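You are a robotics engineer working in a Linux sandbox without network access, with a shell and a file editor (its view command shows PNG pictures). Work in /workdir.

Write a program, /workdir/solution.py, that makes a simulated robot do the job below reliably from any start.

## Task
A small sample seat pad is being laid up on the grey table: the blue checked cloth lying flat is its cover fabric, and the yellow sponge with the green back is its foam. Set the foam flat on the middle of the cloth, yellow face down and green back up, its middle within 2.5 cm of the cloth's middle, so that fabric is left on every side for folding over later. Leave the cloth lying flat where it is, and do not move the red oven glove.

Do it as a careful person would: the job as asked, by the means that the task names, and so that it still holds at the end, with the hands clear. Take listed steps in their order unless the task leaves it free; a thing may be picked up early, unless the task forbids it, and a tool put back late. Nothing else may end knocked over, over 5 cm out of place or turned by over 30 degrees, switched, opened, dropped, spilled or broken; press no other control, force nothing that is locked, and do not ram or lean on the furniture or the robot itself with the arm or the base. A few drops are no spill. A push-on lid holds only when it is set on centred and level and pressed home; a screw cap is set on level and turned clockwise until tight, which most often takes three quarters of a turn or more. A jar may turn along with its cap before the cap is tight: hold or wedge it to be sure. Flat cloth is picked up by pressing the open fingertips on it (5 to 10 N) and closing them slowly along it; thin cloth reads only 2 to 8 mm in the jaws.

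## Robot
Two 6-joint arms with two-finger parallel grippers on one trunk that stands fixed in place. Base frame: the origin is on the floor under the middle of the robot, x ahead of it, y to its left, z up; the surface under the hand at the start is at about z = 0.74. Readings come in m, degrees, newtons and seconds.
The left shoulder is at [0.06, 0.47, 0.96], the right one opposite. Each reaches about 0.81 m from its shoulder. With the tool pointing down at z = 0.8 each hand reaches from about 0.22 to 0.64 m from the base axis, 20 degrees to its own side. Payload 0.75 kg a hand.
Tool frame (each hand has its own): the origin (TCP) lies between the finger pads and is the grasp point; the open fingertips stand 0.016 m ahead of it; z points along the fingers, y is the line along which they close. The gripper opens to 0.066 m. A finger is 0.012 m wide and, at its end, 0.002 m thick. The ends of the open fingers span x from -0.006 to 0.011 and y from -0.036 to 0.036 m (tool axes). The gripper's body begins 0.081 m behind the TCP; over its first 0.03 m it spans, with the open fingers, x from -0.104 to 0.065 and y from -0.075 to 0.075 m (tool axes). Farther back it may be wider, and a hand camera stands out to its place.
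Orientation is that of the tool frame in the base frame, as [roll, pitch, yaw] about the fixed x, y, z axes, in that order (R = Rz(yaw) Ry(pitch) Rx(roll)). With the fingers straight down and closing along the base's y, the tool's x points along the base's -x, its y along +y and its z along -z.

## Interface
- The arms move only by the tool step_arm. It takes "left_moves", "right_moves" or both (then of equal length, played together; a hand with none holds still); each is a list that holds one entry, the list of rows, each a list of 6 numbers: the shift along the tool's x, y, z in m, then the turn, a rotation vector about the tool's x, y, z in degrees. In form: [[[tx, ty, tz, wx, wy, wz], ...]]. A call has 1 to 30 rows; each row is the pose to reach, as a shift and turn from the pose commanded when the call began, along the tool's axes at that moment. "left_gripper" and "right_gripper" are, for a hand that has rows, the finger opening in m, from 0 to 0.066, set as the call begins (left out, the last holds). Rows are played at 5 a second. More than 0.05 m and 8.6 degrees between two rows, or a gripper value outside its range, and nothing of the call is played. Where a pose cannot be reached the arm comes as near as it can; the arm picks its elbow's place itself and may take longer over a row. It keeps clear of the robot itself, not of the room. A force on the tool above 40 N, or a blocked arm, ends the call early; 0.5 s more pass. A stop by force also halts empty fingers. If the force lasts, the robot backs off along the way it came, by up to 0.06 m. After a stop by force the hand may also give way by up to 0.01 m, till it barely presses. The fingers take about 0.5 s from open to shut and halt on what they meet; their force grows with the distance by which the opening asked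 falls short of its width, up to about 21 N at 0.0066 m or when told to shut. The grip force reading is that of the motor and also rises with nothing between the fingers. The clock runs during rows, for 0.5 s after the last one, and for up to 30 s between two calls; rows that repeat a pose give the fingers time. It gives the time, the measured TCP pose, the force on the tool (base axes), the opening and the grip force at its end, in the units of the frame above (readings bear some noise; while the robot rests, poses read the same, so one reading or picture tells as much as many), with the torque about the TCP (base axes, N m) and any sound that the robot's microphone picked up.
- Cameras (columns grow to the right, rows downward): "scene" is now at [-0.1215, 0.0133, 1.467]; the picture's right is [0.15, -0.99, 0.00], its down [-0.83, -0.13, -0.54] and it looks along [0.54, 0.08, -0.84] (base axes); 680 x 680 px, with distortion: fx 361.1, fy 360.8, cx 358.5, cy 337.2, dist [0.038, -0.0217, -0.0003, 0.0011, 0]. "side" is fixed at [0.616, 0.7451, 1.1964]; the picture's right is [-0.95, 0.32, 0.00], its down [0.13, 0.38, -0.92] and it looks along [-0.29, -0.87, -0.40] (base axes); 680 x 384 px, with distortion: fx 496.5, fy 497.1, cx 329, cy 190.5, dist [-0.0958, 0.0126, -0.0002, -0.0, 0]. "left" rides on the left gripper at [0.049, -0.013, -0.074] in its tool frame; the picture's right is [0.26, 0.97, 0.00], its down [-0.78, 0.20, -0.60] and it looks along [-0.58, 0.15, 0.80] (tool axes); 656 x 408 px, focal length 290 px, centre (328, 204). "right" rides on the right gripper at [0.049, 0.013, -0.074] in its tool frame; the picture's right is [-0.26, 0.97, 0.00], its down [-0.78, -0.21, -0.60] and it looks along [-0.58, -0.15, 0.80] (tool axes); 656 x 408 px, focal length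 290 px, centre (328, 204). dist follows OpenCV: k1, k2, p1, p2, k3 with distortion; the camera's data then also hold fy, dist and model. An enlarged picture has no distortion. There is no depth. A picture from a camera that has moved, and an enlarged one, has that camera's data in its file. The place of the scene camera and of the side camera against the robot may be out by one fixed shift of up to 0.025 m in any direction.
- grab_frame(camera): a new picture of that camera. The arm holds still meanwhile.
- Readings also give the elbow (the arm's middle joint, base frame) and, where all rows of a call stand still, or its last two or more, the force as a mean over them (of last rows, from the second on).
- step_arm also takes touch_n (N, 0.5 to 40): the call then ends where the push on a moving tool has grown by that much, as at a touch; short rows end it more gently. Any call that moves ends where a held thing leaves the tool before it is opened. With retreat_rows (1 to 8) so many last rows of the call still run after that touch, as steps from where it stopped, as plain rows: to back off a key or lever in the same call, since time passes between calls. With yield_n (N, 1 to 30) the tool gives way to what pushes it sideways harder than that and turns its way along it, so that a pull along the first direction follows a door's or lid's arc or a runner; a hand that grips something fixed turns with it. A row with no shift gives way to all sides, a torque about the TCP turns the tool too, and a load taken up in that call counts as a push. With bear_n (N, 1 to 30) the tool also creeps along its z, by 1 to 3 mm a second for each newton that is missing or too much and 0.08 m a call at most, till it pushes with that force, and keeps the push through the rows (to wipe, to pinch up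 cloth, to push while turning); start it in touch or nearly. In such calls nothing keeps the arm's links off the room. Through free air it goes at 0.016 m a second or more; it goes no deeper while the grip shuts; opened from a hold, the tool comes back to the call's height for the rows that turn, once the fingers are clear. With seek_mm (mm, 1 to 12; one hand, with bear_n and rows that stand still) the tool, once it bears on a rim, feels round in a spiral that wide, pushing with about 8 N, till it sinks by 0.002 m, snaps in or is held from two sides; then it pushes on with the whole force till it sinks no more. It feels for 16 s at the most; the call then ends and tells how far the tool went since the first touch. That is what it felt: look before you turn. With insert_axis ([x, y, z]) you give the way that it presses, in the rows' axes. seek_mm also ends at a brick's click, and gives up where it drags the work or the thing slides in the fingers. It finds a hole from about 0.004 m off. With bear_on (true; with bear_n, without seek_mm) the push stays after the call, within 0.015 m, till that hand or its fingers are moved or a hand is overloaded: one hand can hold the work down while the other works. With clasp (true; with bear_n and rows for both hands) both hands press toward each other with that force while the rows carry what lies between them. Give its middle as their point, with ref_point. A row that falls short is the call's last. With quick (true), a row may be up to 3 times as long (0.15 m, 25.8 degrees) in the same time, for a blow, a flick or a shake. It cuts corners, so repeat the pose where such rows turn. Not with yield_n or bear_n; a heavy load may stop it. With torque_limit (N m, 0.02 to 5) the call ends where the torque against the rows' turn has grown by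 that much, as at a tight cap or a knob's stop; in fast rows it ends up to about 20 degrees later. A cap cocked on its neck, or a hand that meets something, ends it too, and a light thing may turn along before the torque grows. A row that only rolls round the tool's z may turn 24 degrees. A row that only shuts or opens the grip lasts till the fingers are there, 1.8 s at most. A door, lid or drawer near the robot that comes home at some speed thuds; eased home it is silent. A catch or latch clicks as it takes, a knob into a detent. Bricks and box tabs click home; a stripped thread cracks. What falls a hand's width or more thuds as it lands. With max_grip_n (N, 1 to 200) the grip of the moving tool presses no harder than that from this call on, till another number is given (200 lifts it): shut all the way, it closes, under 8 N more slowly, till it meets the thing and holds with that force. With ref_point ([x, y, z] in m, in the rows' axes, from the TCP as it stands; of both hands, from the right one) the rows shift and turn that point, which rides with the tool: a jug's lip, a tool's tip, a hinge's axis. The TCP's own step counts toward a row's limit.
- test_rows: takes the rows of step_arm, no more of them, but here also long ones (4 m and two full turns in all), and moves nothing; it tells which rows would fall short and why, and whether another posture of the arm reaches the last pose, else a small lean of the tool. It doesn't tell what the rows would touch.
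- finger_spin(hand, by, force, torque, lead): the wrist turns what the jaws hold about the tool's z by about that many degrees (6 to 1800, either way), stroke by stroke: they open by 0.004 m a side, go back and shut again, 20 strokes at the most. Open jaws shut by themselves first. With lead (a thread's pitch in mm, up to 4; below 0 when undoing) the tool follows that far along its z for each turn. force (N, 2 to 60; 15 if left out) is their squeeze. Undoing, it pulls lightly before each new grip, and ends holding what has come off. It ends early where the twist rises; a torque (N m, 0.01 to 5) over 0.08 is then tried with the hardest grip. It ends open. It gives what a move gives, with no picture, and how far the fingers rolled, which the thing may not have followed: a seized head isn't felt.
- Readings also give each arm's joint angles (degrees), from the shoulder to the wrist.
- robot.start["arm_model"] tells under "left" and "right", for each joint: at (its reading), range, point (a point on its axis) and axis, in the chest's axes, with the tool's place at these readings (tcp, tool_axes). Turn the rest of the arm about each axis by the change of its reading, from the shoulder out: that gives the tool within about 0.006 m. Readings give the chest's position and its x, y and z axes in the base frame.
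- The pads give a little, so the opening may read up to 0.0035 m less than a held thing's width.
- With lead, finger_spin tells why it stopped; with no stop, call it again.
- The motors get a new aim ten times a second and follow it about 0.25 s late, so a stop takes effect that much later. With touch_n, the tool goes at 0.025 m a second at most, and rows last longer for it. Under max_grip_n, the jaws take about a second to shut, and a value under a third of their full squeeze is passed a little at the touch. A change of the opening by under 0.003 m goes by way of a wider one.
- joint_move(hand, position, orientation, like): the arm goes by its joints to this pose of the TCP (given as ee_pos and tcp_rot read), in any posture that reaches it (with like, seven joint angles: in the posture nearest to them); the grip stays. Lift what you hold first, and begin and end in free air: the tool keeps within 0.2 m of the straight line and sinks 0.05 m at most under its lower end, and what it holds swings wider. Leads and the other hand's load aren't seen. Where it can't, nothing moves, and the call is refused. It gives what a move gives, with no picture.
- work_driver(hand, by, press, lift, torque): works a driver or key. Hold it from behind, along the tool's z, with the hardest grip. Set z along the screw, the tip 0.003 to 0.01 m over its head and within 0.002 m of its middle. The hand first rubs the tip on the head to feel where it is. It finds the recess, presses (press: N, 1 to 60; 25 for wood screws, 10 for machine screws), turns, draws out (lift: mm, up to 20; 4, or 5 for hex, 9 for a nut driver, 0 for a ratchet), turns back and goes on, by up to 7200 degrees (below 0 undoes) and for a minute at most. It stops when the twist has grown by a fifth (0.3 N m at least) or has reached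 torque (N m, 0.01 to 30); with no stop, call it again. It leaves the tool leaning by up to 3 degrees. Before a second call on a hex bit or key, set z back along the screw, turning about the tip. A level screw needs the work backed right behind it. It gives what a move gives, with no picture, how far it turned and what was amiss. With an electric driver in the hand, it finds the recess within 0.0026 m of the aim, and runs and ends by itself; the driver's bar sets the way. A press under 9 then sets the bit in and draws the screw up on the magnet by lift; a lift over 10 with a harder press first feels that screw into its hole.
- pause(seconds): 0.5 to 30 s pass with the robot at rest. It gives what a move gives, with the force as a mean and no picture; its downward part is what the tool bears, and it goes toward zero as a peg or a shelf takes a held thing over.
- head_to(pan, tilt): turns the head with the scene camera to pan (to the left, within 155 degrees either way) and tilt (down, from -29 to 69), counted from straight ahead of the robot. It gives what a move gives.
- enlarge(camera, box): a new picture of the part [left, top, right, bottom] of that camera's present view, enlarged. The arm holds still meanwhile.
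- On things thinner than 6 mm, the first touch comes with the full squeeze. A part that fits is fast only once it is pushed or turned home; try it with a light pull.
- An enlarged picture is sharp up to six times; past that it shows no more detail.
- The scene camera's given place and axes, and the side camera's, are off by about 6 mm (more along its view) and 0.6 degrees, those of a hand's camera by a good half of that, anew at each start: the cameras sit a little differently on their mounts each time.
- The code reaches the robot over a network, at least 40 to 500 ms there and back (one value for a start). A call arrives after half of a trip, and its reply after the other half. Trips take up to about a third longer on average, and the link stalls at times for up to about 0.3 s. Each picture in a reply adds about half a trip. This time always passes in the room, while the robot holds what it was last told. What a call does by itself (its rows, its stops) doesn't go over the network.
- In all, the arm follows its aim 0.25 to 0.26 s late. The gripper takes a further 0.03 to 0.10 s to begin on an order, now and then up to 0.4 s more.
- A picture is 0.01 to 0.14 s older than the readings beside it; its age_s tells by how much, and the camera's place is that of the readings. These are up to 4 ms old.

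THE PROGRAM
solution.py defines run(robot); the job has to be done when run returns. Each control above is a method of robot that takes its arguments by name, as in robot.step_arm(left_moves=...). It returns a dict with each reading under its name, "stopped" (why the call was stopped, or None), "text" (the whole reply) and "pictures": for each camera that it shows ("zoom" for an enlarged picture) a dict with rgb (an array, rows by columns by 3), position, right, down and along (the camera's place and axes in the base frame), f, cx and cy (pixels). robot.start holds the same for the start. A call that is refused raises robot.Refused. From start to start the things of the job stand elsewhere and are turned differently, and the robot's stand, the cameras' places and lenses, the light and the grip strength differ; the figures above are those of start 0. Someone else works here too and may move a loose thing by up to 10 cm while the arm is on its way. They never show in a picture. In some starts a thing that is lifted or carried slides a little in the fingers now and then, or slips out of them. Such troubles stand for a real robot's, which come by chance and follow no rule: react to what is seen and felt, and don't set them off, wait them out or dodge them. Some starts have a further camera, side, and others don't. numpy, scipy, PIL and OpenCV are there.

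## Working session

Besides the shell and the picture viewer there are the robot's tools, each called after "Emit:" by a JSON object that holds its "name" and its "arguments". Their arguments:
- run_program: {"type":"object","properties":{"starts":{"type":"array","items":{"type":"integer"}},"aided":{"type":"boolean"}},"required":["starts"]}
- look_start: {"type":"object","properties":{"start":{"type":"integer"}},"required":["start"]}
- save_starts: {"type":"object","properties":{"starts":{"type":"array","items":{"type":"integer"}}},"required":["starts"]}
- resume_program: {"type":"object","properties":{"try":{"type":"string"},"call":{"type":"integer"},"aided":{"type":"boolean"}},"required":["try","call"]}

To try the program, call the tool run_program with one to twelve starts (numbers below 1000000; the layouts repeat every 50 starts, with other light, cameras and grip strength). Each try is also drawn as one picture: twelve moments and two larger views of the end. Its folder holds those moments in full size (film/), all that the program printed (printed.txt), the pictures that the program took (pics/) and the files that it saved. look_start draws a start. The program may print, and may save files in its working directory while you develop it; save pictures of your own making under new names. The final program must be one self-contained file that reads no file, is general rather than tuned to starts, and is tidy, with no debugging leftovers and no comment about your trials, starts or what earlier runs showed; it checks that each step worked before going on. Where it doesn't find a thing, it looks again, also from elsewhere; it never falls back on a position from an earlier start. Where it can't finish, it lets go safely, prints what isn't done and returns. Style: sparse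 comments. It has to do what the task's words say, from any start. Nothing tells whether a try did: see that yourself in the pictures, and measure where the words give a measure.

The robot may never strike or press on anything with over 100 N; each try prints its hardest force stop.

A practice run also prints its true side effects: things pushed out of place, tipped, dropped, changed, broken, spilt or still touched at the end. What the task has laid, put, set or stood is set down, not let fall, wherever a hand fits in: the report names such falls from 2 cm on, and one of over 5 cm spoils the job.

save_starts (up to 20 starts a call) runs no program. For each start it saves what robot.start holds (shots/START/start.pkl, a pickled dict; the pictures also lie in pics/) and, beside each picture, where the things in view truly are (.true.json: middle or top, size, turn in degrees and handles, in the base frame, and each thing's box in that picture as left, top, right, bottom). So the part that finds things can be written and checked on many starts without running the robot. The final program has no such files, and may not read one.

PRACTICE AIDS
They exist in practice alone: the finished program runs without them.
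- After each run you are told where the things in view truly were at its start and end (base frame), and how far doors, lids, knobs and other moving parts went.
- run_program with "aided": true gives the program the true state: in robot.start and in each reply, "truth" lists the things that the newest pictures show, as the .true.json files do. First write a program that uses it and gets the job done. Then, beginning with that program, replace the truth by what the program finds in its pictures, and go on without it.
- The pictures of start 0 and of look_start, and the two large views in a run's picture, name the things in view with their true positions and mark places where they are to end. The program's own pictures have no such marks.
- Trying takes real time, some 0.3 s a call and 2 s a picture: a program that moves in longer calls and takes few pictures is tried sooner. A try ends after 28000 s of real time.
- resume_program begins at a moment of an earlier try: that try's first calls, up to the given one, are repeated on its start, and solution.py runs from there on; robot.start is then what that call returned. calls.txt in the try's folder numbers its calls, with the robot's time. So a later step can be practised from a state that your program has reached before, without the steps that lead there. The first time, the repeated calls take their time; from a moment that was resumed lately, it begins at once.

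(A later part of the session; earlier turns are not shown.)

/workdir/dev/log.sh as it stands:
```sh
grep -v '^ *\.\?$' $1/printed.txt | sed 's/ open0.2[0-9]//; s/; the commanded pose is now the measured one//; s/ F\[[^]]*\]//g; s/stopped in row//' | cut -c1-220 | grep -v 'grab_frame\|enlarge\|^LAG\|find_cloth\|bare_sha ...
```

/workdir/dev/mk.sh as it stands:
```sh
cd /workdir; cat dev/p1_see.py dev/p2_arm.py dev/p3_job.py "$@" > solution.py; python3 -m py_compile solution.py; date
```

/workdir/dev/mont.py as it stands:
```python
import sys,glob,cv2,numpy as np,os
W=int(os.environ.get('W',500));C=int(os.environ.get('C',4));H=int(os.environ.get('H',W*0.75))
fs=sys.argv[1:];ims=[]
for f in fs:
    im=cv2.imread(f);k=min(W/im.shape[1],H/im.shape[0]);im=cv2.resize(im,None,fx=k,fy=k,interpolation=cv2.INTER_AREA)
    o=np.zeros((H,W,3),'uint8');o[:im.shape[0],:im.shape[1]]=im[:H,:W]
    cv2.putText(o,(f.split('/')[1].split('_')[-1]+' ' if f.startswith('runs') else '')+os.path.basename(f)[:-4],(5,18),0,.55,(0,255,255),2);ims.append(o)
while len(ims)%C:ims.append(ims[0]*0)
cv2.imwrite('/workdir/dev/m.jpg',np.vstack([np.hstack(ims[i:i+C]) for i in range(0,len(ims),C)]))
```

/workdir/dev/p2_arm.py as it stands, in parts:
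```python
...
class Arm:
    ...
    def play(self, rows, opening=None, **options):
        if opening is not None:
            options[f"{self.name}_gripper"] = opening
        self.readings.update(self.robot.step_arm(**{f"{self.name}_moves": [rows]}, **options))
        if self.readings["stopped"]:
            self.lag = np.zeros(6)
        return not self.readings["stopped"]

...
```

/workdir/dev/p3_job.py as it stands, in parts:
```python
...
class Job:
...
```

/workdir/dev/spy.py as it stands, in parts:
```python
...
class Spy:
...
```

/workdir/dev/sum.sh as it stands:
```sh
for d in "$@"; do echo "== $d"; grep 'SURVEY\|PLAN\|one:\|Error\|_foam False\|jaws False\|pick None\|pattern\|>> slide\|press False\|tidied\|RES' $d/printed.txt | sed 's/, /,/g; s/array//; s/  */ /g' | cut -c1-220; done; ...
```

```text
                                                                                                                                                                                                                                                                                                                                                                                                                                                                                                                                                                                                                                                                                                                                                                                                                                                                                                                                                                                                                                                                                                                                                                                                                                                                                                                                                                                                                                                                                                                                                                                                                                    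                                                                                                                                                                                                                                                                                                                                                                                                                                                                                                                                                                                                                                                                                                                                                                                                                                                                                                                                                              .

start 232: the program ran to its end; ended at 78 s after 77 calls; force stops 0; side effects: none; picture: runs/021_start232/film.png
truly, at the start (base frame, m): staff table top [0.48, -0.125, 0.74], turned 90.0 degrees; tea towel middle [0.415, -0.052, 0.755], its own corners [[0.58, -0.161, 0.742], [0.578, -0.157, 0.744], [0.572, -0.159, 0.747], [0.567, -0.158, 0.748]], 24% lying open; oven glove middle [0.618, 0.042, 0.754], turned 90.0 degrees
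truly, at the end (base frame, m): staff table top [0.48, -0.125, 0.74], turned 90.0 degrees; tea towel middle [0.428, -0.099, 0.752], its own corners [[0.62, -0.14, 0.741], [0.617, -0.137, 0.743], [0.612, -0.141, 0.744], [0.606, -0.139, 0.746]], 25% lying open
                                                                                                                                                                                                                                                                                                                                                                                                                                                                                                                                                                                                                                                                                                                                                                                                                                                                                                                                                                                                                                                                                                                                                                                                                                                                                                                                                                                                                                                                                                                                                                                                                                                                                                                                                                                                                                                                                                                                                                                                                                                                                                                                                                                                                          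                                                                                                                                                                                                                                                                                                                                                                        .

start 248: the program ran to its end; ended at 37 s after 25 calls; force stops 0; side effects: none; picture: runs/021_start248/film.png
truly, at the start (base frame, m): sponge middle [0.404, 0.128, 0.756]; staff table top [0.43, -0.175, 0.74], turned 90.0 degrees; oven glove middle [0.568, 0.225, 0.754], turned 90.0 degrees; tea towel middle [0.37, -0.102, 0.743], its own corners [[0.537, -0.216, 0.741], [0.535, -0.211, 0.743], [0.528, -0.212, 0.744], [0.524, -0.212, 0.746]], 26% lying open
truly, at the end (base frame, m): sponge middle [0.365, -0.101, 0.76]; staff table top [0.43, -0.175, 0.74], turned 90.0 degrees; tea towel middle [0.37, -0.102, 0.743], its own corners [[0.537, -0.216, 0.741], [0.535, -0.211, 0.743], [0.528, -0.212, 0.744], [0.524, -0.212, 0.746]], 26% lying open; oven glove middle [0.568, 0.225, 0.754], turned 90.0 degrees
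                                                                                                                                                                                                                                                                                                                                                                                                                                                                                                                                                                                                                                                                                                                                                                                                                                                                                                                                                                                                                                                                                                                                                                                                                                                                                                                                                                                                                                                                                                                                                                                                                                                                                                                                                                                                                                                                                                                                                                                                                                                                                                                                                                                                                                                                                                                                                                                                                                                                                                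                                                                                                  .
```

```bash
cd /workdir; sh dev/sum.sh runs/021_* | sed 's/ true False//; s/ cpu.*//'
```

```text
== runs/021_start202
SURVEY cloth [ 0.4153 -0.0357] -0.3 [164. 113.] rel [-128.6 49.7] bare 0.0 
>> slide_cloth (Job Scene [-0.0003 -0.0714])
SURVEY cloth [ 0.4073 -0.0928] 7.3 [157. 115.] rel [-128.7 86. ] bare 0.33 
PLAN plan_draw ('left',136,15,([0.2665,0.0875]),0,7)
 = pattern_match 0.9764
SURVEY cloth [ 0.3976 -0.0959] 8.9 [166. 116.] rel [-131.3 183.2] bare 1.0 
PLAN plan_carry ('right',-138,0,([ 0.3976,-0.0959]),11,55)
SURVEY cloth [ 0.398 -0.0959] 8.9 [166. 116.] rel [2.7 0.8] bare 1.0 
>> slide_cloth (Job Scene [0.0189 0.0659])
SURVEY cloth [ 0.3985 -0.0938] 8.8 [166. 116.] rel [3.4 1.5] bare 1.0 
>> slide_cloth (Job Scene [0.0184 0.0638])
SURVEY cloth [ 0.4005 -0.0911] 8.1 [166. 115.] rel [3.3 1.4] bare 1.0 
>> slide_cloth (Job Scene [0.0163 0.0611])
SURVEY cloth [ 0.4036 -0.0813] 7.9 [166. 115.] rel [3.7 1.7] bare 1.0 
>> slide_cloth (Job Scene [0.0132 0.0514])
SURVEY cloth [ 0.4048 -0.0797] 7.0 [166. 115.] rel [3.6 1.8] bare 1.0 
>> slide_cloth (Job Scene [0.0119 0.0498])
SURVEY cloth [ 0.4059 -0.0755] 6.4 [166. 115.] rel [3.4 3.8] bare 1.0 
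>> slide_cloth (Job Scene [0.0107 0.0456])
SURVEY cloth [ 0.4056 -0.0505] -0.6 [166. 115.] rel [2. 1.] bare 1.0 
>> slide_cloth (Job Scene [0.013 0.0198])
Not done: the cloth's edge is out of reach.
SURVEY cloth [ 0.4058 -0.0505] -0.6 [166. 115.] rel [1.8 1. ] bare 1.0 
>> slide_cloth (Job Scene [0.0127 0.0198])
Not tidied up: the cloth's edge is out of reach.
== runs/021_start206
SURVEY cloth [ 0.3451 -0.0883] 0.1 [165. 112.] rel [-42.5 103.2] bare 0.47 
PLAN plan_draw ('left',46,30,([0.3023,0.1049]),0,4)
 = pattern_match 0.9727
SURVEY cloth [ 0.3444 -0.0888] 0.6 [165. 112.] rel [-44.8 188.5] bare 1.0 
PLAN plan_carry ('right',-136,15,([ 0.3444,-0.0888]),2,63)
SURVEY cloth [ 0.3445 -0.0884] 0.6 [165. 112.] rel [ 1. -7.2] bare 1.0 
Done: the foam lies on the middle of the cloth.
== runs/021_start207
SURVEY cloth [ 0.4009 -0.0893] -0.0 [161. 112.] rel [-109.5 97.2] bare 0.39 
PLAN plan_draw ('left',45,30,([0.2915,0.1029]),0,11)
 = pattern_match 0.9901
SURVEY cloth [ 0.3983 -0.0888] 0.2 [164. 113.] rel [-110.9 188.3] bare 1.0 
PLAN plan_carry ('right',-139,15,([ 0.3983,-0.0888]),4,68)
SURVEY cloth [ 0.3981 -0.0891] 0.4 [164. 113.] rel [-110.6 191.7] bare 1.0 
PLAN plan_carry ('right',-136,15,([ 0.3981,-0.0891]),2,67)
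SURVEY cloth [ 0.3982 -0.0891] 0.4 [164. 113.] rel [-114. 190.9] bare 1.0 
PLAN plan_carry ('right',-136,15,([ 0.3982,-0.0891]),2,67)
SURVEY cloth [ 0.3981 -0.0891] 0.4 [164. 113.] rel [-116.5 188.9] bare 1.0 
PLAN plan_carry ('right',-129,0,([ 0.3981,-0.0891]),-6,53)
SURVEY cloth [ 0.3981 -0.0891] 0.3 [164. 113.] rel [-2.5 -3.5] bare 1.0 
Done: the foam lies on the middle of the cloth.
== runs/021_start208
SURVEY cloth [ 0.4149 -0.1027] -0.5 [162. 114.] rel [ 15. 133.] bare 0.86 
PLAN plan_draw ('left',131,0,([0.4306,0.0953]),0,-4)
 = pick None
SURVEY cloth [ 0.415 -0.1026] -0.7 [162. 114.] rel [ 15.5 150.4] bare 0.83 
PLAN plan_draw ('left',43,0,([0.431 ,0.0928]),0,-6)
 = pick None
SURVEY cloth [ 0.4149 -0.1027] -0.5 [162. 114.] rel [ 15.2 132.7] bare 0.86 
PLAN plan_draw ('left',131,0,([0.4306,0.0951]),0,-4)
 = pick None
SURVEY cloth [ 0.4149 -0.1027] -0.5 [162. 114.] rel [ 15.3 132.4] bare 0.85 
PLAN plan_draw ('left',42,0,([0.4309,0.0947]),0,-4)
 = pattern_match 0.1120
Not done: the foam is caught in the cloth.
SURVEY cloth [ 0.4176 -0.0856] 0.5 [161. 115.] rel [ 6.5 117. ] bare 0.8 
>> slide_cloth (Job Scene [-0.0037 -0.023 ])
== runs/021_start210
SURVEY cloth [ 0.3848 -0.0858] -0.4 [165. 113.] rel [30.1 84. ] bare 0.2 
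>> slide_cloth (Job Scene [-0.0003 -0.0361])
SURVEY cloth [ 0.3865 -0.1126] -0.3 [165. 115.] rel [ 25.9 103.5] bare 0.47 
PLAN plan_draw ('left',48,15,([0.4129,0.0859]),0,7)
 = pattern_match 0.9875
SURVEY cloth [ 0.3867 -0.1128] -0.4 [165. 115.] rel [ 25.3 197.9] bare 1.0 
PLAN plan_carry ('right',-129,15,([ 0.3867,-0.1128]),-7,66)
SURVEY cloth [ 0.3874 -0.1128] -0.1 [165. 114.] rel [-4.4 3. ] bare 1.0 
>> slide_cloth (Job Scene [-0.0032 0.0329])
SURVEY cloth [ 0.3841 -0.075 ] -4.7 [165. 114.] rel [-5.3 0.7] bare 1.0 
Done: the foam lies on the middle of the cloth.
== runs/021_start216
SURVEY cloth [0.4777 0.0008] -0.0 [163. 113.] rel [-107.8 153.4] bare 1.0 
PLAN plan_draw ('left',137,0,([0.3699,0.1942]),0,-6)
 = pattern_match -0.0485
Not done: the foam is caught in the cloth.
SURVEY cloth [0.4743 0.0067] -1.4 [162. 113.] rel [-99.3 155.6] bare 1.0 
== runs/021_start225
SURVEY cloth [0.3193 0.1801] 45.4 [163. 113.] rel None bare 0.0 
>> slide_cloth (Job Scene [ 0.0641 -0.0632])
SURVEY cloth [0.3759 0.1126] 48.3 [160. 118.] rel [-97.3 93.9] bare 0.85 
PLAN plan_draw ('left',179,0,([0.2734,0.2964]),0,-1)
 = pattern_match 0.9796
SURVEY cloth [0.3759 0.1132] 48.2 [160. 119.] rel [-95. 182.5] bare 1.0 
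PLAN plan_carry ('left',84,0,([0.3759,0.1132]),9,52)
SURVEY cloth [0.3773 0.1107] 48.6 [164. 118.] rel [-4.9 -0. ] bare 1.0 
>> slide_cloth (Job Scene [-0.0618 0.0741])
SURVEY cloth [0.3234 0.1759] 46.3 [165. 116.] rel [-6.5 1.2] bare 1.0 
Done: the foam lies on the middle of the cloth.
== runs/021_start228
SURVEY cloth [ 0.4143 -0.0852] -0.5 [163. 112.] rel [20.6 92. ] bare 0.33 
PLAN plan_draw None
>> slide_cloth (Job Scene [-0.0003 -0.03 ])
SURVEY cloth [ 0.4161 -0.1044] 0.6 [162. 113.] rel [ 18.5 110.5] bare 0.53 
PLAN plan_draw ('left',135,15,([0.4337,0.0911]),0,0)
 = pattern_match 0.9810
SURVEY cloth [ 0.4161 -0.1043] 0.6 [162. 113.] rel [ 16.2 192.4] bare 1.0 
PLAN plan_carry ('right',-136,30,([ 0.4161,-0.1043]),-89,119)
SURVEY cloth [ 0.4161 -0.1043] 0.6 [162. 113.] rel [ 6. -8.3] bare 1.0 
>> slide_cloth (Job Scene [-0.0023 0.0251])
SURVEY cloth [ 0.4091 -0.0828] -5.1 [165. 113.] rel [ 2.5 -3.7] bare 1.0 
Done: the foam lies on the middle of the cloth.
== runs/021_start232
SURVEY cloth [ 0.388 -0.0584] 0.4 [157. 110.] rel None bare 0.0 
>> slide_cloth (Job Scene [ 0.0007 -0.09 ])
SURVEY cloth [ 0.3709 -0.1242] 11.9 [151. 114.] rel None bare 0.0 
>> slide_cloth (Job Scene [ 0.0186 -0.0881])
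SURVEY cloth [ 0.3805 -0.1971] 18.3 [150. 114.] rel None bare 0.0 
Not done: the foam was not found.
SURVEY cloth [ 0.3803 -0.1968] 18.4 [150. 115.] rel None bare 0.0 
>> slide_cloth (Job Scene [0.008 0.1445])
== runs/021_start246
SURVEY cloth [ 0.4211 -0.0853] -0.6 [164. 113.] rel [-30.7 76. ] bare 0.13 
>> slide_cloth (Job Scene [-0.0005 -0.0445])
SURVEY cloth [ 0.4216 -0.1201] 0.4 [162. 115.] rel [-35.4 106.1] bare 0.52 
PLAN plan_draw ('left',51,15,([0.3855,0.076 ]),0,2)
 = pattern_match 0.9663
SURVEY cloth [ 0.4215 -0.1204] 0.4 [162. 115.] rel [-35.1 194.7] bare 1.0 
PLAN plan_carry ('right',-129,15,([ 0.4215,-0.1204]),-6,68)
SURVEY cloth [ 0.4181 -0.1218] 2.0 [164. 115.] rel [ 1.7 -0.7] bare 1.0 
>> slide_cloth (Job Scene [0.0035 0.0424])
SURVEY cloth [ 0.4148 -0.08 ] -8.9 [163. 113.] rel [-0.3 -0.4] bare 1.0 
Done: the foam lies on the middle of the cloth.
== runs/021_start248
SURVEY cloth [ 0.3366 -0.0787] 0.4 [165. 112.] rel [ 37.4 222.2] bare 1.0 
PLAN plan_carry ('left',135,15,([ 0.3366,-0.0787]),1,76)
SURVEY cloth [ 0.3362 -0.0792] 0.6 [165. 112.] rel [-3. -3.7] bare 1.0 
Done: the foam lies on the middle of the cloth.
== runs/021_start249
SURVEY cloth [ 0.3946 -0.137 ] -0.2 [159. 113.] rel [-80.8 133.8] bare 0.86 
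PLAN plan_draw ('left',134,0,([0.314 ,0.0568]),0,-4)
 = pattern_match -0.2366
Not done: the foam is caught in the cloth.
SURVEY cloth [ 0.3865 -0.1225] -5.1 [159. 111.] rel [-69.4 128.8] bare 0.86 
>> slide_cloth (Job Scene [ 0.011 -0.0197])
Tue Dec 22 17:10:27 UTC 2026
```

```bash
cd /workdir; sh dev/log.sh runs/021_start207 | awk '/>> carry/{c++} c>=1' | grep -v 'move err\|sees_foam_in_jaws True\|holds_foam True\|test_rows' | cut -c1-130 | head -75
```

```text
>> carry (Job Scene)
PLAN plan_carry ('right', -139, 15, array([ 0.3983, -0.0888]), 4, 68) cpu 0.0
>> pick (Job Grip <[0.2874 0.0995] yaw86.0 top0.7720> list)
  #34 t35.5 r n13 p[0.2613,0.0557,0.852] r[-179.0,13.3,-138.8] w0.0659 g0.1 
  = camera_shift [ 0.0064  0.0049 -0.0049]
  = fit_foam (<[0.3148 0.0895] yaw83.3 top0.7695> rv[ 0.  -1.5  0. ])
  #36 t36.9 r n2 p[0.2849,0.0536,0.8602] r[179.7,14.4,-141.5] w0.0659 g0.1 
  #37 t38.5 r n5 p[0.2911,0.0582,0.8076] r[179.4,14.5,-141.9] w0.0659 g0.1 
  = fit_foam (<[0.3132 0.0907] yaw83.3 top0.7687> rv[-0.3 -0.1  0. ])
  #39 t40.6 r n6 p[0.2933,0.0608,0.7636] r[179.7,14.7,-142.2] w0.0659 g0.0 
  #41 t42.9 r n3 p[0.294,0.0631,0.7638] r[179.6,15.3,-142.2] w0.0329 g3.1  2 (right hand): the held thing left the tool
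  #42 t43.8 r n3 p[0.2937,0.063,0.7637] r[179.5,15.2,-142.3] w0.0339 g2.6  2 (right hand): the held thing left the tool
  = pick <[0.3132 0.0907] yaw83.3 top0.7687>
  #44 t44.8 r n6 p[0.293,0.062,0.7632] r[179.5,14.8,-142.3] w0.0328 g3.2  2 (right hand): the held thing left the tool
  #46 t45.7 r n6 p[0.2925,0.0628,0.7633] r[179.3,14.9,-142.4] w0.0328 g3.1  1 (right hand): the held thing left the tool
  #48 t46.8 r n6 p[0.2926,0.0623,0.7634] r[179.4,14.8,-142.4] w0.0206 g7.5  2 (right hand): the held thing left the tool
  #50 t47.7 r n6 p[0.293,0.0618,0.7636] r[179.6,14.8,-142.4] w0.034 g3.3  1 (right hand): the held thing left the tool
  #52 t48.6 r n6 p[0.2926,0.0621,0.7636] r[179.4,14.7,-142.4] w0.0326 g3.2  2 (right hand): the held thing left the tool
  #54 t49.6 r n6 p[0.2922,0.0626,0.7636] r[179.2,14.7,-142.3] w0.033 g3.0  2 (right hand): the held thing left the tool
  #56 t51.4 r n3 p[0.293,0.0624,0.7636] r[179.4,14.8,-142.3] w0.0657 g0.1 
  #57 t52.9 r n5 p[0.285,0.0549,0.8056] r[179.5,14.4,-142.4] w0.0657 g0.0 
  = carry None
  #58 t54.2 r n3 p[0.284,0.0553,0.8593] r[179.6,14.1,-142.2] w0.0657 g0.1 
  #59 t57.4 r n13 p[0.327,-0.3802,0.9797] r[179.3,2.1,-110.1] w0.0657 g0.1 
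SURVEY cloth [ 0.3981 -0.0891] 0.4 [164. 113.] rel [-110.6  191.7] bare 1.0 true False 
>> carry (Job Scene)
PLAN plan_carry ('right', -136, 15, array([ 0.3981, -0.0891]), 2, 67) cpu 0.0
>> pick (Job Grip <[0.2876 0.1025] yaw88.5 top0.7720> list)
  #63 t62.0 r n13 p[0.2646,0.0565,0.8574] r[-179.5,13.5,-136.2] w0.0657 g0.0 
  = fit_foam (<[0.3139 0.0913] yaw84.6 top0.7697> rv[-0.1 -1.6  0. ])
  #65 t63.3 r n2 p[0.2836,0.056,0.864] r[179.4,14.3,-140.8] w0.0657 g0.1 
  #66 t64.9 r n5 p[0.2919,0.0583,0.8035] r[179.4,14.2,-140.1] w0.0657 g0.1 
  = fit_foam (<[0.3124 0.0925] yaw84.7 top0.7686> rv[-0.3  0.   0. ])
  #68 t67.0 r n6 p[0.2932,0.0632,0.7643] r[179.2,14.6,-140.8] w0.0657 g0.0 
  #70 t68.6 r n3 p[0.2929,0.0648,0.7645] r[179.1,15.0,-140.8] w0.0332 g3.0  2 (right hand): the held thing left the tool
  #71 t70.0 r n3 p[0.2934,0.0644,0.7646] r[179.2,15.0,-140.8] w0.0331 g2.8  3 (right hand): the held thing left the tool
  = pick <[0.3124 0.0925] yaw84.7 top0.7686>
  #73 t71.0 r n6 p[0.2928,0.0641,0.7643] r[179.2,14.8,-140.9] w0.0336 g3.1  2 (right hand): the held thing left the tool
  #75 t72.0 r n6 p[0.2928,0.0635,0.7646] r[179.4,14.7,-141.0] w0.0338 g2.4  2 (right hand): the held thing left the tool
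  #77 t73.1 r n6 p[0.2923,0.0641,0.7651] r[179.1,14.7,-140.8] w0.0208 g7.7  3 (right hand): the held thing left the tool
  #79 t74.2 r n6 p[0.2916,0.0632,0.7645] r[179.1,14.4,-140.8] w0.0209 g7.3  2 (right hand): the held thing left the tool
  #81 t75.4 r n6 p[0.2917,0.0648,0.7684] r[178.9,14.8,-140.7] w0.0208 g7.8  3 (right hand): the held thing left the tool
  #83 t76.6 r n6 p[0.2907,0.063,0.7678] r[179.1,14.1,-140.6] w0.0208 g7.4  3 (right hand): the held thing left the tool
  #85 t78.1 r n3 p[0.2906,0.0636,0.7682] r[178.9,14.2,-140.7] w0.0654 g0.0 
  #86 t79.7 r n5 p[0.2829,0.0562,0.8095] r[179.2,14.0,-140.6] w0.0654 g0.1 
  = carry None
  #87 t80.8 r n3 p[0.2822,0.0552,0.8607] r[179.0,14.1,-140.9] w0.0654 g0.0 
  #88 t84.0 r n13 p[0.3301,-0.3772,0.9807] r[178.9,1.4,-109.9] w0.0654 g0.0 
SURVEY cloth [ 0.3982 -0.0891] 0.4 [164. 113.] rel [-114.   190.9] bare 1.0 true False 
>> carry (Job Scene)
PLAN plan_carry ('right', -136, 15, array([ 0.3982, -0.0891]), 2, 67) cpu 0.0
>> pick (Job Grip <[0.2842 0.1017] yaw88.5 top0.7720> list)
  #92 t88.5 r n13 p[0.2602,0.0568,0.8585] r[-179.1,14.1,-136.2] w0.0654 g0.0 
  = fit_foam (<[0.3116 0.0926] yaw85.7 top0.7696> rv[ 0.2 -1.5  0. ])
  #94 t90.0 r n2 p[0.2845,0.0564,0.8638] r[179.0,14.3,-139.2] w0.0654 g0.1 
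  #95 t91.5 r n5 p[0.289,0.0584,0.8045] r[179.5,14.2,-139.5] w0.0654 g0.0 
  = fit_foam (<[0.3098 0.0932] yaw85.9 top0.7684> rv[-0.4  0.2  0. ])
  #97 t93.6 r n6 p[0.2908,0.0616,0.7632] r[179.5,14.5,-139.6] w0.0654 g0.0 
  #99 t95.2 r n3 p[0.2906,0.0625,0.7634] r[179.5,14.7,-139.4] w0.0322 g2.8  2 (right hand): the held thing left the tool
  #100 t96.3 r n3 p[0.2901,0.0623,0.7633] r[179.4,14.6,-139.6] w0.0328 g2.6  3 (right hand): the held thing left the tool
  = pick <[0.3098 0.0932] yaw85.9 top0.7684>
  #102 t97.3 r n6 p[0.2895,0.0622,0.7634] r[179.4,14.4,-139.7] w0.0203 g6.7  2 (right hand): the held thing left the tool
  #104 t98.4 r n6 p[0.2887,0.0603,0.7643] r[179.5,13.8,-139.6] w0.0203 g7.3  3 (right hand): the held thing left the tool
  #106 t99.6 r n6 p[0.2888,0.0598,0.7634] r[179.6,13.9,-139.7] w0.0204 g8.0  3 (right hand): the held thing left the tool
  #108 t100.7 r n6 p[0.2879,0.0585,0.7633] r[179.7,13.5,-139.5] w0.0205 g6.3  3 (right hand): the held thing left the tool
  #110 t101.6 r n6 p[0.2877,0.059,0.7633] r[179.5,13.5,-139.6] w0.0329 g3.0  2 (right hand): the held thing left the tool
  #112 t102.9 r n6 p[0.288,0.059,0.772] r[179.6,13.7,-139.2] w0.0205 g7.3  4 (right hand): the held thing left the tool
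  #114 t104.6 r n3 p[0.2879,0.0587,0.7704] r[179.7,13.7,-139.2] w0.0662 g0.0 
  #115 t106.2 r n5 p[0.2798,0.0492,0.8059] r[-179.9,12.8,-139.2] w0.0662 g0.1 
  = carry None
  #116 t107.4 r n3 p[0.2797,0.0501,0.8605] r[179.9,12.9,-139.4] w0.0662 g0.0 
  #117 t110.5 r n13 p[0.3284,-0.3788,0.9809] r[179.1,1.3,-109.9] w0.0662 g0.0 
SURVEY cloth [ 0.3981 -0.0891] 0.4 [164. 113.] rel [-116.5  188.9] bare 1.0 true False 
>> carry (Job Scene)
PLAN plan_carry ('right', -129, 0, array([ 0.3981, -0.0891]), -6, 53) cpu 0.0
```

```bash
cd /workdir; cat runs/021_start202/printed.txt | awk '/>> slide_cloth/{c++} c>=2' | grep -B3 -A1 '= press' | grep -v 'move err\|^--' | cut -c1-150; ls runs/021_start202/*.pkl | xargs -n1 basename | tr '\n' ' '
```

```text
  #77 t81.6 l n5 p[0.4239,0.0112,0.7734] r[-179.0,12.8,74.0] F[4.5,-4.7,4.1] w0.0656 g0.1 
  #78 t84.6 l n12 p[0.4257,0.0084,0.7604] r[-179.6,13.2,74.2] F[-13.0,15.8,10.4] w0.0655 g0.2 
  = press True
  #79 t87.2 l n10 p[0.4327,0.0357,0.7612] r[178.6,16.7,74.3] F[7.8,-23.9,11.8] w0.0656 g0.1 
  #88 t99.3 l n6 p[0.4309,0.0124,0.7703] r[-179.4,13.1,74.2] F[1.2,0.8,4.0] w0.0656 g0.0 
  #89 t102.2 l n12 p[0.4323,0.0097,0.7606] r[-179.6,13.2,74.1] F[-12.7,15.0,10.7] w0.0655 g0.1 
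  = press True
  #90 t104.8 l n10 p[0.4394,0.0355,0.7615] r[178.5,16.7,74.5] F[7.9,-24.1,11.7] w0.0656 g0.2 
  #99 t116.7 l n6 p[0.4298,0.0114,0.7712] r[-179.2,12.8,75.1] F[3.8,-4.2,4.4] w0.0656 g0.0 
  #100 t119.7 l n12 p[0.4315,0.0093,0.7608] r[-179.5,13.0,75.3] F[-11.3,13.7,9.9] w0.0653 g0.0 
  = press True
  #101 t122.1 l n9 p[0.4372,0.0342,0.7611] r[178.9,16.3,75.8] F[8.7,-23.9,10.2] w0.066 g0.4 
  #110 t134.1 l n6 p[0.4314,0.0196,0.7727] r[-179.0,13.0,75.9] F[3.1,-4.5,5.0] w0.0657 g0.1 
  #111 t137.1 l n12 p[0.4329,0.0174,0.7607] r[-179.3,13.3,76.0] F[-14.0,14.4,10.2] w0.0656 g0.0 
  = press True
  #112 t139.2 l n8 p[0.4366,0.0367,0.7609] r[178.8,15.9,76.1] F[9.6,-22.7,9.1] w0.0656 g0.0 
  #121 t151.5 l n6 p[0.4288,0.0216,0.7725] r[-179.4,12.6,76.8] F[2.9,-4.4,5.1] w0.0656 g0.0 
  #122 t154.5 l n12 p[0.4302,0.0194,0.7602] r[-179.8,12.9,76.9] F[-10.3,13.0,10.2] w0.0655 g0.2 
  = press True
  #123 t156.7 l n8 p[0.433,0.0361,0.761] r[178.6,16.1,77.0] F[9.0,-22.9,9.6] w0.0656 g0.4 
  #132 t168.2 l n5 p[0.4309,0.023,0.7742] r[-179.4,13.0,77.1] F[3.8,-3.7,4.7] w0.0656 g0.0 
  #133 t171.2 l n12 p[0.4317,0.02,0.7607] r[-179.7,13.4,77.1] F[-7.7,8.2,10.2] w0.0656 g0.1 
  = press True
  #134 t173.2 l n7 p[0.4414,0.0452,0.7615] r[178.4,15.4,77.0] F[10.9,-15.7,8.5] w0.0656 g0.1 
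c002_scene.pkl c003_scene.pkl c006_right.pkl c012_scene.pkl c013_scene.pkl c016_left.pkl c018_left.pkl c020_left.pkl c022_left.pkl c025_left.pkl c026_scene.pkl c028_left.pkl c029_scene.pkl c031_left.pkl c032_scene.pkl c034_left.pkl c035_scene.pkl c040_scene.pkl c041_scene.pkl c044_right.pkl c047_right.pkl c049_right.pkl c052_right.pkl c054_right.pkl c056_right.pkl c058_right.pkl c060_right.pkl c063_right.pkl c065_right.pkl c067_right.pkl c072_scene.pkl c073_scene.pkl c076_left.pkl c083_scene.pkl c084_scene.pkl c087_left.pkl c094_scene.pkl c095_scene.pkl c098_left.pkl c105_scene.pkl c106_scene.pkl c109_left.pkl c116_scene.pkl c117_scene.pkl c120_left.pkl c127_scene.pkl c128_scene.pkl c131_left.pkl c138_scene.pkl c139_scene.pkl c140_scene.pkl c141_scene.pkl 
```

```bash
cd /workdir; for d in runs/017_* runs/021_start2{02,10,25,28,46,32,49,08}; do echo $d; grep -B2 -A1 '= press' $d/printed.txt | grep  '#' | cut -c1-110 | head -6; done; W=480 H=400 C=4 python3 dev/mont.py $(ls runs/021_start202/film/* | sed -n '6,12p') $(ls runs/021_start202/pics/*left.png | tail -3 | head -1)
```

```text
runs/017_start2
  #8 t11.9 r n12 p[0.4066,-0.1367,0.7621] r[-179.8,0.5,-90.9] F[-7.7,-5.7,10.7] w0.066 g0.0 | S[0.298,0.003,0.
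  #9 t13.1 r n3 p[0.4099,-0.1985,0.7625] r[-178.9,1.7,-90.8] F[9.9,10.0,3.2] w0.066 g0.0 | S[0.288,-0.021,0.75
  #74 t85.1 l n12 p[0.4256,0.0094,0.7616] r[-178.6,14.6,72.5] F[-13.3,15.0,10.6] w0.0654 g0.1 | S[0.408,-0.102
  #75 t87.5 l n9 p[0.4328,0.0322,0.7609] r[179.5,17.2,72.2] F[10.3,-21.2,9.4] w0.0658 g0.3 | S[0.415,-0.083,0.
  #85 t102.8 l n12 p[0.4518,0.0494,0.7619] r[-179.0,15.1,64.9] F[-12.7,12.9,10.8] w0.0654 g0.1 | S[0.418,-0.06
  #86 t104.2 l n4 p[0.4562,0.0545,0.761] r[179.9,15.7,63.7] F[14.9,-16.8,3.1] w0.0655 g0.1 | S[0.421,-0.061,0.
runs/017_start46
  #8 t12.5 r n12 p[0.4146,-0.1862,0.7599] r[-179.8,-0.1,-89.9] F[-0.2,0.1,11.0] w0.0657 g0.2 | S[0.395,-0.017,
  #9 t13.6 r n2 p[0.4168,-0.224,0.7602] r[-179.3,0.5,-89.6] F[11.0,9.1,0.4] w0.0659 g0.1 | S[0.395,-0.034,0.75
  #18 t26.7 r n12 p[0.4186,-0.2262,0.76] r[-180.0,0.6,-89.1] F[-1.5,-0.2,12.6] w0.0655 g0.0 | S[0.397,-0.035,0
  #19 t27.7 r n2 p[0.4211,-0.25,0.7602] r[-179.3,1.3,-88.8] F[10.4,10.0,1.1] w0.0659 g0.1 | S[0.385,-0.045,0.7
  #79 t98.5 r n12 p[0.4176,-0.069,0.7582] r[-178.3,13.3,-91.1] F[-5.4,-7.1,11.4] w0.0658 g0.1 | S[0.433,-0.143
  #80 t101.0 r n9 p[0.4243,-0.0033,0.758] r[-177.5,13.5,-90.9] F[-12.9,-17.9,9.3] w0.0657 g0.0 | S[0.423,-0.08
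runs/017_start60
  #8 t11.8 r n12 p[0.3765,-0.1736,0.7593] r[-179.2,0.7,-90.3] F[-6.6,-6.1,10.1] w0.0659 g0.0 | S[0.404,-0.01,0
  #9 t12.8 r n2 p[0.3775,-0.2046,0.7595] r[-178.8,1.2,-89.8] F[8.9,11.0,3.5] w0.066 g0.0 | S[0.402,-0.033,0.76
  #18 t24.9 r n12 p[0.3726,-0.2072,0.7596] r[-179.6,0.4,-90.3] F[-1.6,-2.3,10.2] w0.0658 g0.1 | S[0.402,-0.036
  #19 t25.9 r n2 p[0.3752,-0.2359,0.7599] r[-179.2,1.3,-89.8] F[10.5,10.4,2.6] w0.0659 g0.1 | S[0.401,-0.045,0
  #76 t90.7 r n12 p[0.3749,-0.0493,0.7574] r[-178.9,0.2,-90.3] F[-9.9,-11.8,10.7] w0.0656 g0.0 | S[0.371,-0.14
  #77 t93.3 r n9 p[0.379,0.0054,0.7572] r[-178.7,0.1,-90.7] F[-12.4,-23.6,10.6] w0.0657 g0.2 | S[0.375,-0.088,
runs/017_start75
  #19 t21.4 l n12 p[0.387,0.1159,0.7609] r[-179.8,0.8,135.8] F[-10.1,10.6,9.4] w0.0658 g0.0 C[0.333,0.19,0.751
  #20 t22.7 l n3 p[0.4513,0.0562,0.7608] r[-179.8,0.7,135.9] F[-15.9,15.6,10.8] w0.0658 g0.1 C[0.391,0.129,0.7
  #161 t176.0 l n12 p[0.3353,0.1678,0.7594] r[-179.5,-1.0,132.3] F[-8.6,8.0,10.9] w0.0658 g0.1 | S[0.287,0.222
  #162 t179.1 l n12 p[0.2862,0.2227,0.7593] r[-179.7,1.7,131.9] F[9.0,-12.0,12.4] w0.0658 g0.2 | S[0.239,0.275
runs/021_start202
  #8 t11.7 r n12 p[0.4165,-0.1374,0.762] r[-179.8,0.5,-90.0] F[3.2,1.8,10.5] w0.066 g0.0 
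  #9 t12.9 r n3 p[0.4192,-0.2007,0.7624] r[-178.9,1.6,-90.1] F[10.8,10.9,3.1] w0.0659 g0.0 
  #78 t84.6 l n12 p[0.4257,0.0084,0.7604] r[-179.6,13.2,74.2] F[-13.0,15.8,10.4] w0.0655 g0.2 
  #79 t87.2 l n10 p[0.4327,0.0357,0.7612] r[178.6,16.7,74.3] F[7.8,-23.9,11.8] w0.0656 g0.1 
  #89 t102.2 l n12 p[0.4323,0.0097,0.7606] r[-179.6,13.2,74.1] F[-12.7,15.0,10.7] w0.0655 g0.1 
  #90 t104.8 l n10 p[0.4394,0.0355,0.7615] r[178.5,16.7,74.5] F[7.9,-24.1,11.7] w0.0656 g0.2 
runs/021_start210
  #8 t13.0 r n12 p[0.3849,-0.1775,0.7597] r[-179.9,0.2,-90.2] F[0.4,1.3,10.6] w0.0655 g0.1 
  #9 t14.2 r n2 p[0.3873,-0.2062,0.7599] r[-178.9,1.3,-89.8] F[10.8,11.7,1.8] w0.0657 g0.0 
  #68 t91.5 r n12 p[0.3796,-0.0266,0.7591] r[-179.1,15.5,-84.5] F[-8.0,-11.3,10.9] w0.0659 g0.1 
  #69 t93.5 r n6 p[0.3794,0.0111,0.7595] r[-178.3,16.1,-84.1] F[-11.2,-17.6,10.0] w0.0659 g0.2 
runs/021_start225
  #19 t20.6 l n12 p[0.3819,0.1136,0.7602] r[180.0,0.6,135.5] F[1.0,1.0,10.1] w0.0662 g0.0 
  #20 t21.9 l n3 p[0.4453,0.0504,0.7608] r[-179.8,0.6,135.5] F[-15.7,16.5,9.1] w0.0662 g0.0 
  #83 t94.7 l n12 p[0.321,0.1798,0.7595] r[179.3,-1.0,130.0] F[0.2,-2.6,11.0] w0.0661 g0.0 
  #84 t98.2 l n14 p[0.2689,0.2427,0.7595] r[179.2,2.5,130.5] F[9.3,-10.9,12.6] w0.0661 g0.1 
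runs/021_start228
  #8 t12.0 r n12 p[0.4166,-0.1641,0.7604] r[-179.6,0.4,-90.5] F[3.4,3.9,11.7] w0.0657 g0.0 
  #9 t13.0 r n2 p[0.4172,-0.1881,0.7611] r[-179.3,1.1,-90.1] F[11.4,11.9,1.7] w0.0657 g0.0 
  #67 t79.5 r n12 p[0.4105,0.0063,0.7665] r[-178.7,19.6,-84.4] F[-11.9,-15.4,11.8] w0.0658 g0.1 
  #68 t81.1 r n5 p[0.4103,0.0296,0.7671] r[-178.7,19.7,-84.7] F[-14.4,-21.1,10.1] w0.0658 g0.3 
runs/021_start246
  #8 t13.3 r n12 p[0.4212,-0.1838,0.7596] r[-179.8,0.2,-90.2] F[-0.7,0.7,11.8] w0.0656 g0.1 
  #9 t14.6 r n2 p[0.4228,-0.2226,0.76] r[-179.2,0.9,-89.9] F[11.5,10.7,0.4] w0.066 g0.0 
  #66 t89.2 r n12 p[0.4259,-0.0401,0.7577] r[-178.8,14.9,-95.0] F[-10.2,-12.8,11.2] w0.0659 g0.1 
  #67 t91.4 r n7 p[0.4338,0.0057,0.7576] r[-178.3,15.7,-94.7] F[-13.8,-19.4,9.3] w0.0659 g0.1 
runs/021_start232
  #19 t19.1 r n12 p[0.3917,-0.1261,0.763] r[-179.4,0.7,-89.8] F[-7.8,-7.9,10.4] w0.0659 g0.0 
  #20 t20.4 r n3 p[0.3949,-0.2101,0.7624] r[-178.9,1.4,-89.9] F[10.7,10.5,3.1] w0.0656 g0.0 
  #40 t39.4 r n12 p[0.3903,-0.2048,0.7614] r[-179.6,0.4,-77.6] F[2.8,1.5,10.9] w0.0661 g0.0 
  #41 t40.6 r n3 p[0.4127,-0.2861,0.7618] r[-178.5,1.0,-77.6] F[11.1,8.7,5.0] w0.0658 g0.1 
  #74 t68.0 r n12 p[0.3868,-0.0901,0.7623] r[-179.7,14.7,-93.0] F[-9.4,-12.4,12.2] w0.0656 g0.0 
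  #75 t72.6 r n20 p[0.3999,0.0511,0.7639] r[-179.5,14.7,-92.9] F[-16.4,-27.6,9.9] w0.0657 g0.1 
runs/021_start249
  #37 t52.7 r n12 p[0.4495,-0.2318,0.7601] r[-179.6,0.3,-60.6] F[-2.2,0.0,10.6] w0.0655 g0.0 
  #38 t54.4 r n4 p[0.4633,-0.2468,0.7601] r[-178.1,0.5,-60.2] F[6.1,6.2,6.0] w0.0659 g0.1 
runs/021_start208
  #65 t84.3 r n12 p[0.4055,-0.1618,0.7612] r[179.8,-0.3,-98.9] F[-6.2,-6.8,11.2] w0.0659 g0.2 
  #66 t86.0 r n4 p[0.4067,-0.1754,0.7611] r[-179.1,1.5,-98.7] F[11.4,14.0,6.2] w0.066 g0.0 
```

View /workdir/dev/m.jpg

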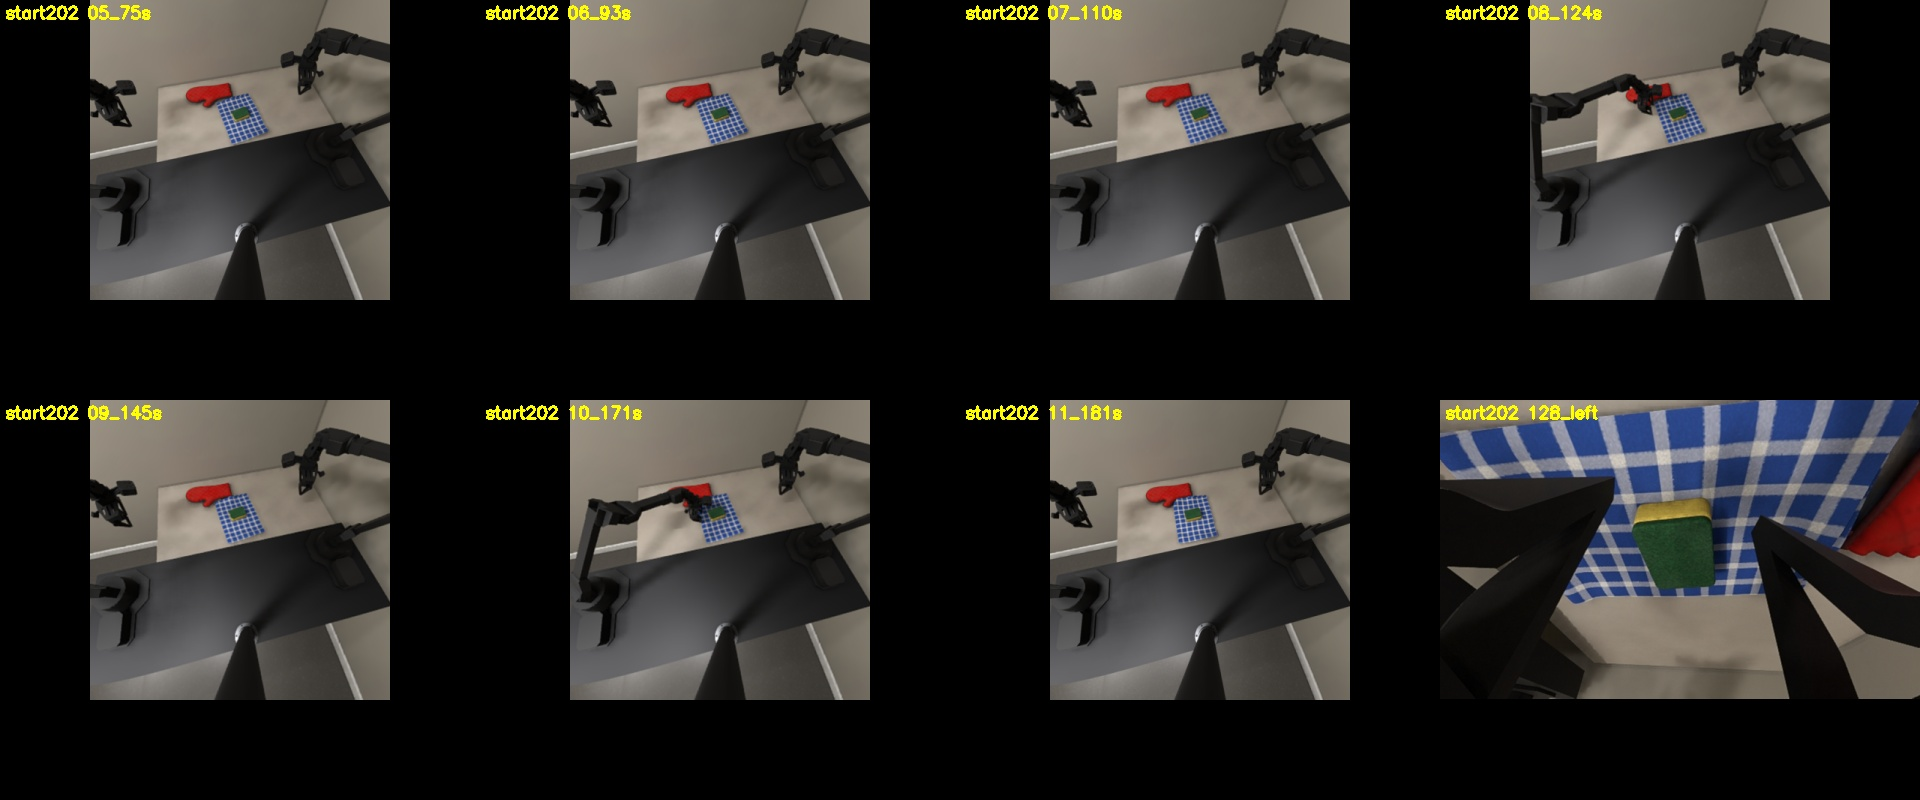

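```bash
cd /workdir; cat > dev/x_chat.py <<'E'
def run(robot):
    r = Spy(robot); job = Job(r); arm = job.arms[1]
    for sq in (0.018, 0.024, 0.028, 0.018, 0.012, 0.006):
        print('RES squeeze', sq)
        arm.play([[0.0]*6]*5, sq)
        for _ in range(3): arm.play([[0.0,0.0,0.0,0,0,0.2*(-1)**i] for i in range(10)])
    print(' '*2600+'.')
E
sh dev/mk.sh dev/spy.py dev/spy2.py dev/x_chat.py
```

```text
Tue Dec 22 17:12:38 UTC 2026
```

Emit:
{"name": "resume_program", "arguments": {"try": "021_start207", "call": 42, "aided": true}}

```text
start 207: the program ran to its end; ended at 95 s after 24 calls; force stops 0; side effects: sponge is still touched; picture: runs/022_start207/film.png
truly, at the start (base frame, m): sponge middle [0.313, 0.003, 0.756]; staff table top [0.48, -0.175, 0.74], turned 90.0 degrees; tea towel middle [0.418, -0.1, 0.748], its own corners [[0.584, -0.212, 0.741], [0.583, -0.208, 0.743], [0.577, -0.21, 0.744], [0.572, -0.209, 0.746]], 25% lying open; oven glove middle [0.618, 0.097, 0.754], turned 90.0 degrees
truly, at the end (base frame, m): sponge middle [0.308, 0.097, 0.758]; staff table top [0.48, -0.175, 0.74], turned 90.0 degrees; tea towel middle [0.418, -0.099, 0.743], its own corners [[0.584, -0.211, 0.741], [0.583, -0.208, 0.743], [0.577, -0.209, 0.744], [0.572, -0.208, 0.746]], 27% lying open; oven glove middle [0.618, 0.097, 0.754], turned 90.0 degrees
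                                                                                                                                                                                                                                                                                                                                                                                                                                                                                                                                                                                                                                                                                                                                                                                                                                                                                                                                                                                                                                                                                                                                                                                                                                                                                                                                                                                                                                                                                                                                                                                                                                                                                                                                                                                                                                                                                                                                                                                                                                                                                                                                                                                                                                                                                                                                                                                                                                                                                                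                                                                                                  .
```

```bash
cd /workdir; sh dev/log.sh $(ls -d runs/022_*) | cut -c1-190
```

```text
RES squeeze 0.018
  #1 t44.8 r n5 p[0.2933,0.063,0.7638] r[179.4,15.0,-142.4] w0.0324 g2.3 | S[0.31,0.097,0.757] yaw89 top0.775 C[0.418,-0.099,0.743] top0.767  3 (right hand): the held thing left the tool
  #2 t48.1 r n10 p[0.294,0.0638,0.7643] r[179.4,15.2,-142.2] w0.0207 g7.6 | S[0.309,0.097,0.757] yaw91 top0.775 C[0.418,-0.099,0.743] top0.767 
  #3 t49.0 r n10 p[0.2939,0.0637,0.7642] r[179.5,15.2,-142.2] w0.0206 g7.7 | S[0.309,0.097,0.757] yaw91 top0.776 C[0.418,-0.099,0.743] top0.767  2 (right hand): the held thing left the tool
  #4 t50.0 r n10 p[0.2934,0.0632,0.7641] r[179.4,15.0,-142.5] w0.0206 g7.6 | S[0.309,0.096,0.757] yaw91 top0.776 C[0.418,-0.099,0.743] top0.767  3 (right hand): the held thing left the tool
RES squeeze 0.024
  #5 t52.1 r n5 p[0.2936,0.0639,0.7645] r[179.3,15.2,-142.5] w0.0184 g9.7 | S[0.309,0.097,0.757] yaw91 top0.776 C[0.418,-0.099,0.743] top0.767 
  #6 t55.4 r n10 p[0.2938,0.0637,0.7645] r[179.4,15.2,-142.1] w0.0284 g4.4 | S[0.31,0.098,0.757] yaw91 top0.776 C[0.418,-0.099,0.743] top0.767 
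  #7 t56.2 r n10 p[0.2939,0.0637,0.7645] r[179.4,15.2,-142.2] w0.0262 g4.9 | S[0.31,0.097,0.757] yaw91 top0.776 C[0.418,-0.099,0.743] top0.767  2 (right hand): the held thing left the tool
  #8 t57.1 r n10 p[0.2935,0.0637,0.7645] r[179.4,15.1,-142.2] w0.0287 g4.0 | S[0.31,0.097,0.757] yaw90 top0.776 C[0.418,-0.099,0.743] top0.767  2 (right hand): the held thing left the tool
RES squeeze 0.028
  #9 t59.2 r n5 p[0.2937,0.0636,0.7646] r[179.4,15.1,-142.3] w0.0282 g4.7 | S[0.31,0.097,0.757] yaw90 top0.775 C[0.418,-0.099,0.743] top0.767 
  #10 t61.7 r n10 p[0.2937,0.0635,0.7646] r[179.4,15.1,-142.3] w0.0282 g4.6 | S[0.31,0.097,0.757] yaw90 top0.775 C[0.418,-0.099,0.743] top0.767 
  #11 t64.3 r n10 p[0.2931,0.0638,0.7646] r[179.3,15.0,-141.8] w0.0282 g4.8 | S[0.309,0.097,0.757] yaw90 top0.775 C[0.418,-0.099,0.743] top0.767 
  #12 t66.9 r n10 p[0.2932,0.0638,0.7646] r[179.3,15.0,-141.9] w0.0282 g4.3 | S[0.309,0.097,0.757] yaw90 top0.776 C[0.418,-0.099,0.743] top0.767 
RES squeeze 0.018
  #13 t68.0 r n5 p[0.2935,0.0634,0.7646] r[179.5,15.0,-141.6] w0.0321 g2.8 | S[0.31,0.098,0.757] yaw91 top0.775 C[0.418,-0.099,0.743] top0.767  2 (right hand): the held thing left the tool
  #14 t71.1 r n10 p[0.2949,0.0641,0.7654] r[179.6,15.3,-141.4] w0.019 g8.5 | S[0.31,0.097,0.758] yaw93 top0.777 C[0.418,-0.099,0.743] top0.767 
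  #15 t73.7 r n10 p[0.2944,0.0641,0.7652] r[179.5,15.2,-141.5] w0.019 g8.6 | S[0.309,0.097,0.757] yaw92 top0.777 C[0.418,-0.099,0.743] top0.767 
  #16 t76.3 r n10 p[0.2938,0.0642,0.765] r[179.5,15.1,-141.2] w0.019 g8.6 | S[0.309,0.097,0.757] yaw91 top0.776 C[0.418,-0.099,0.743] top0.767 
RES squeeze 0.012
  #17 t78.0 r n5 p[0.2943,0.0639,0.7651] r[179.6,15.2,-141.2] w0.0145 g14.6 | S[0.309,0.097,0.757] yaw93 top0.777 C[0.418,-0.099,0.743] top0.767 
  #18 t80.6 r n10 p[0.2937,0.064,0.765] r[179.5,15.1,-140.9] w0.0145 g14.6 | S[0.308,0.097,0.757] yaw93 top0.777 C[0.418,-0.099,0.743] top0.767 
  #19 t83.3 r n10 p[0.2937,0.0639,0.7649] r[179.5,15.0,-140.9] w0.0145 g15.1 | S[0.308,0.097,0.757] yaw93 top0.777 C[0.418,-0.099,0.743] top0.767 
  #20 t85.9 r n10 p[0.2939,0.0637,0.765] r[179.7,15.0,-140.6] w0.0145 g14.5 | S[0.308,0.097,0.757] yaw94 top0.777 C[0.418,-0.099,0.743] top0.767 
RES squeeze 0.006
  #21 t87.7 r n5 p[0.2941,0.0636,0.765] r[179.8,15.1,-140.5] w0.0114 g21.7 | S[0.308,0.097,0.757] yaw94 top0.777 C[0.418,-0.099,0.743] top0.767 
  #22 t90.2 r n10 p[0.2941,0.0635,0.765] r[179.8,15.1,-140.5] w0.0114 g21.7 | S[0.308,0.097,0.757] yaw94 top0.777 C[0.418,-0.099,0.743] top0.767 
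  #23 t92.8 r n10 p[0.2934,0.0636,0.765] r[179.8,14.9,-140.1] w0.0114 g21.9 | S[0.308,0.097,0.757] yaw94 top0.777 C[0.418,-0.099,0.743] top0.767 
  #24 t95.4 r n10 p[0.2939,0.0635,0.7652] r[179.9,15.0,-139.9] w0.0114 g21.8 | S[0.308,0.097,0.758] yaw94 top0.777 C[0.418,-0.099,0.743] top0.767 
```

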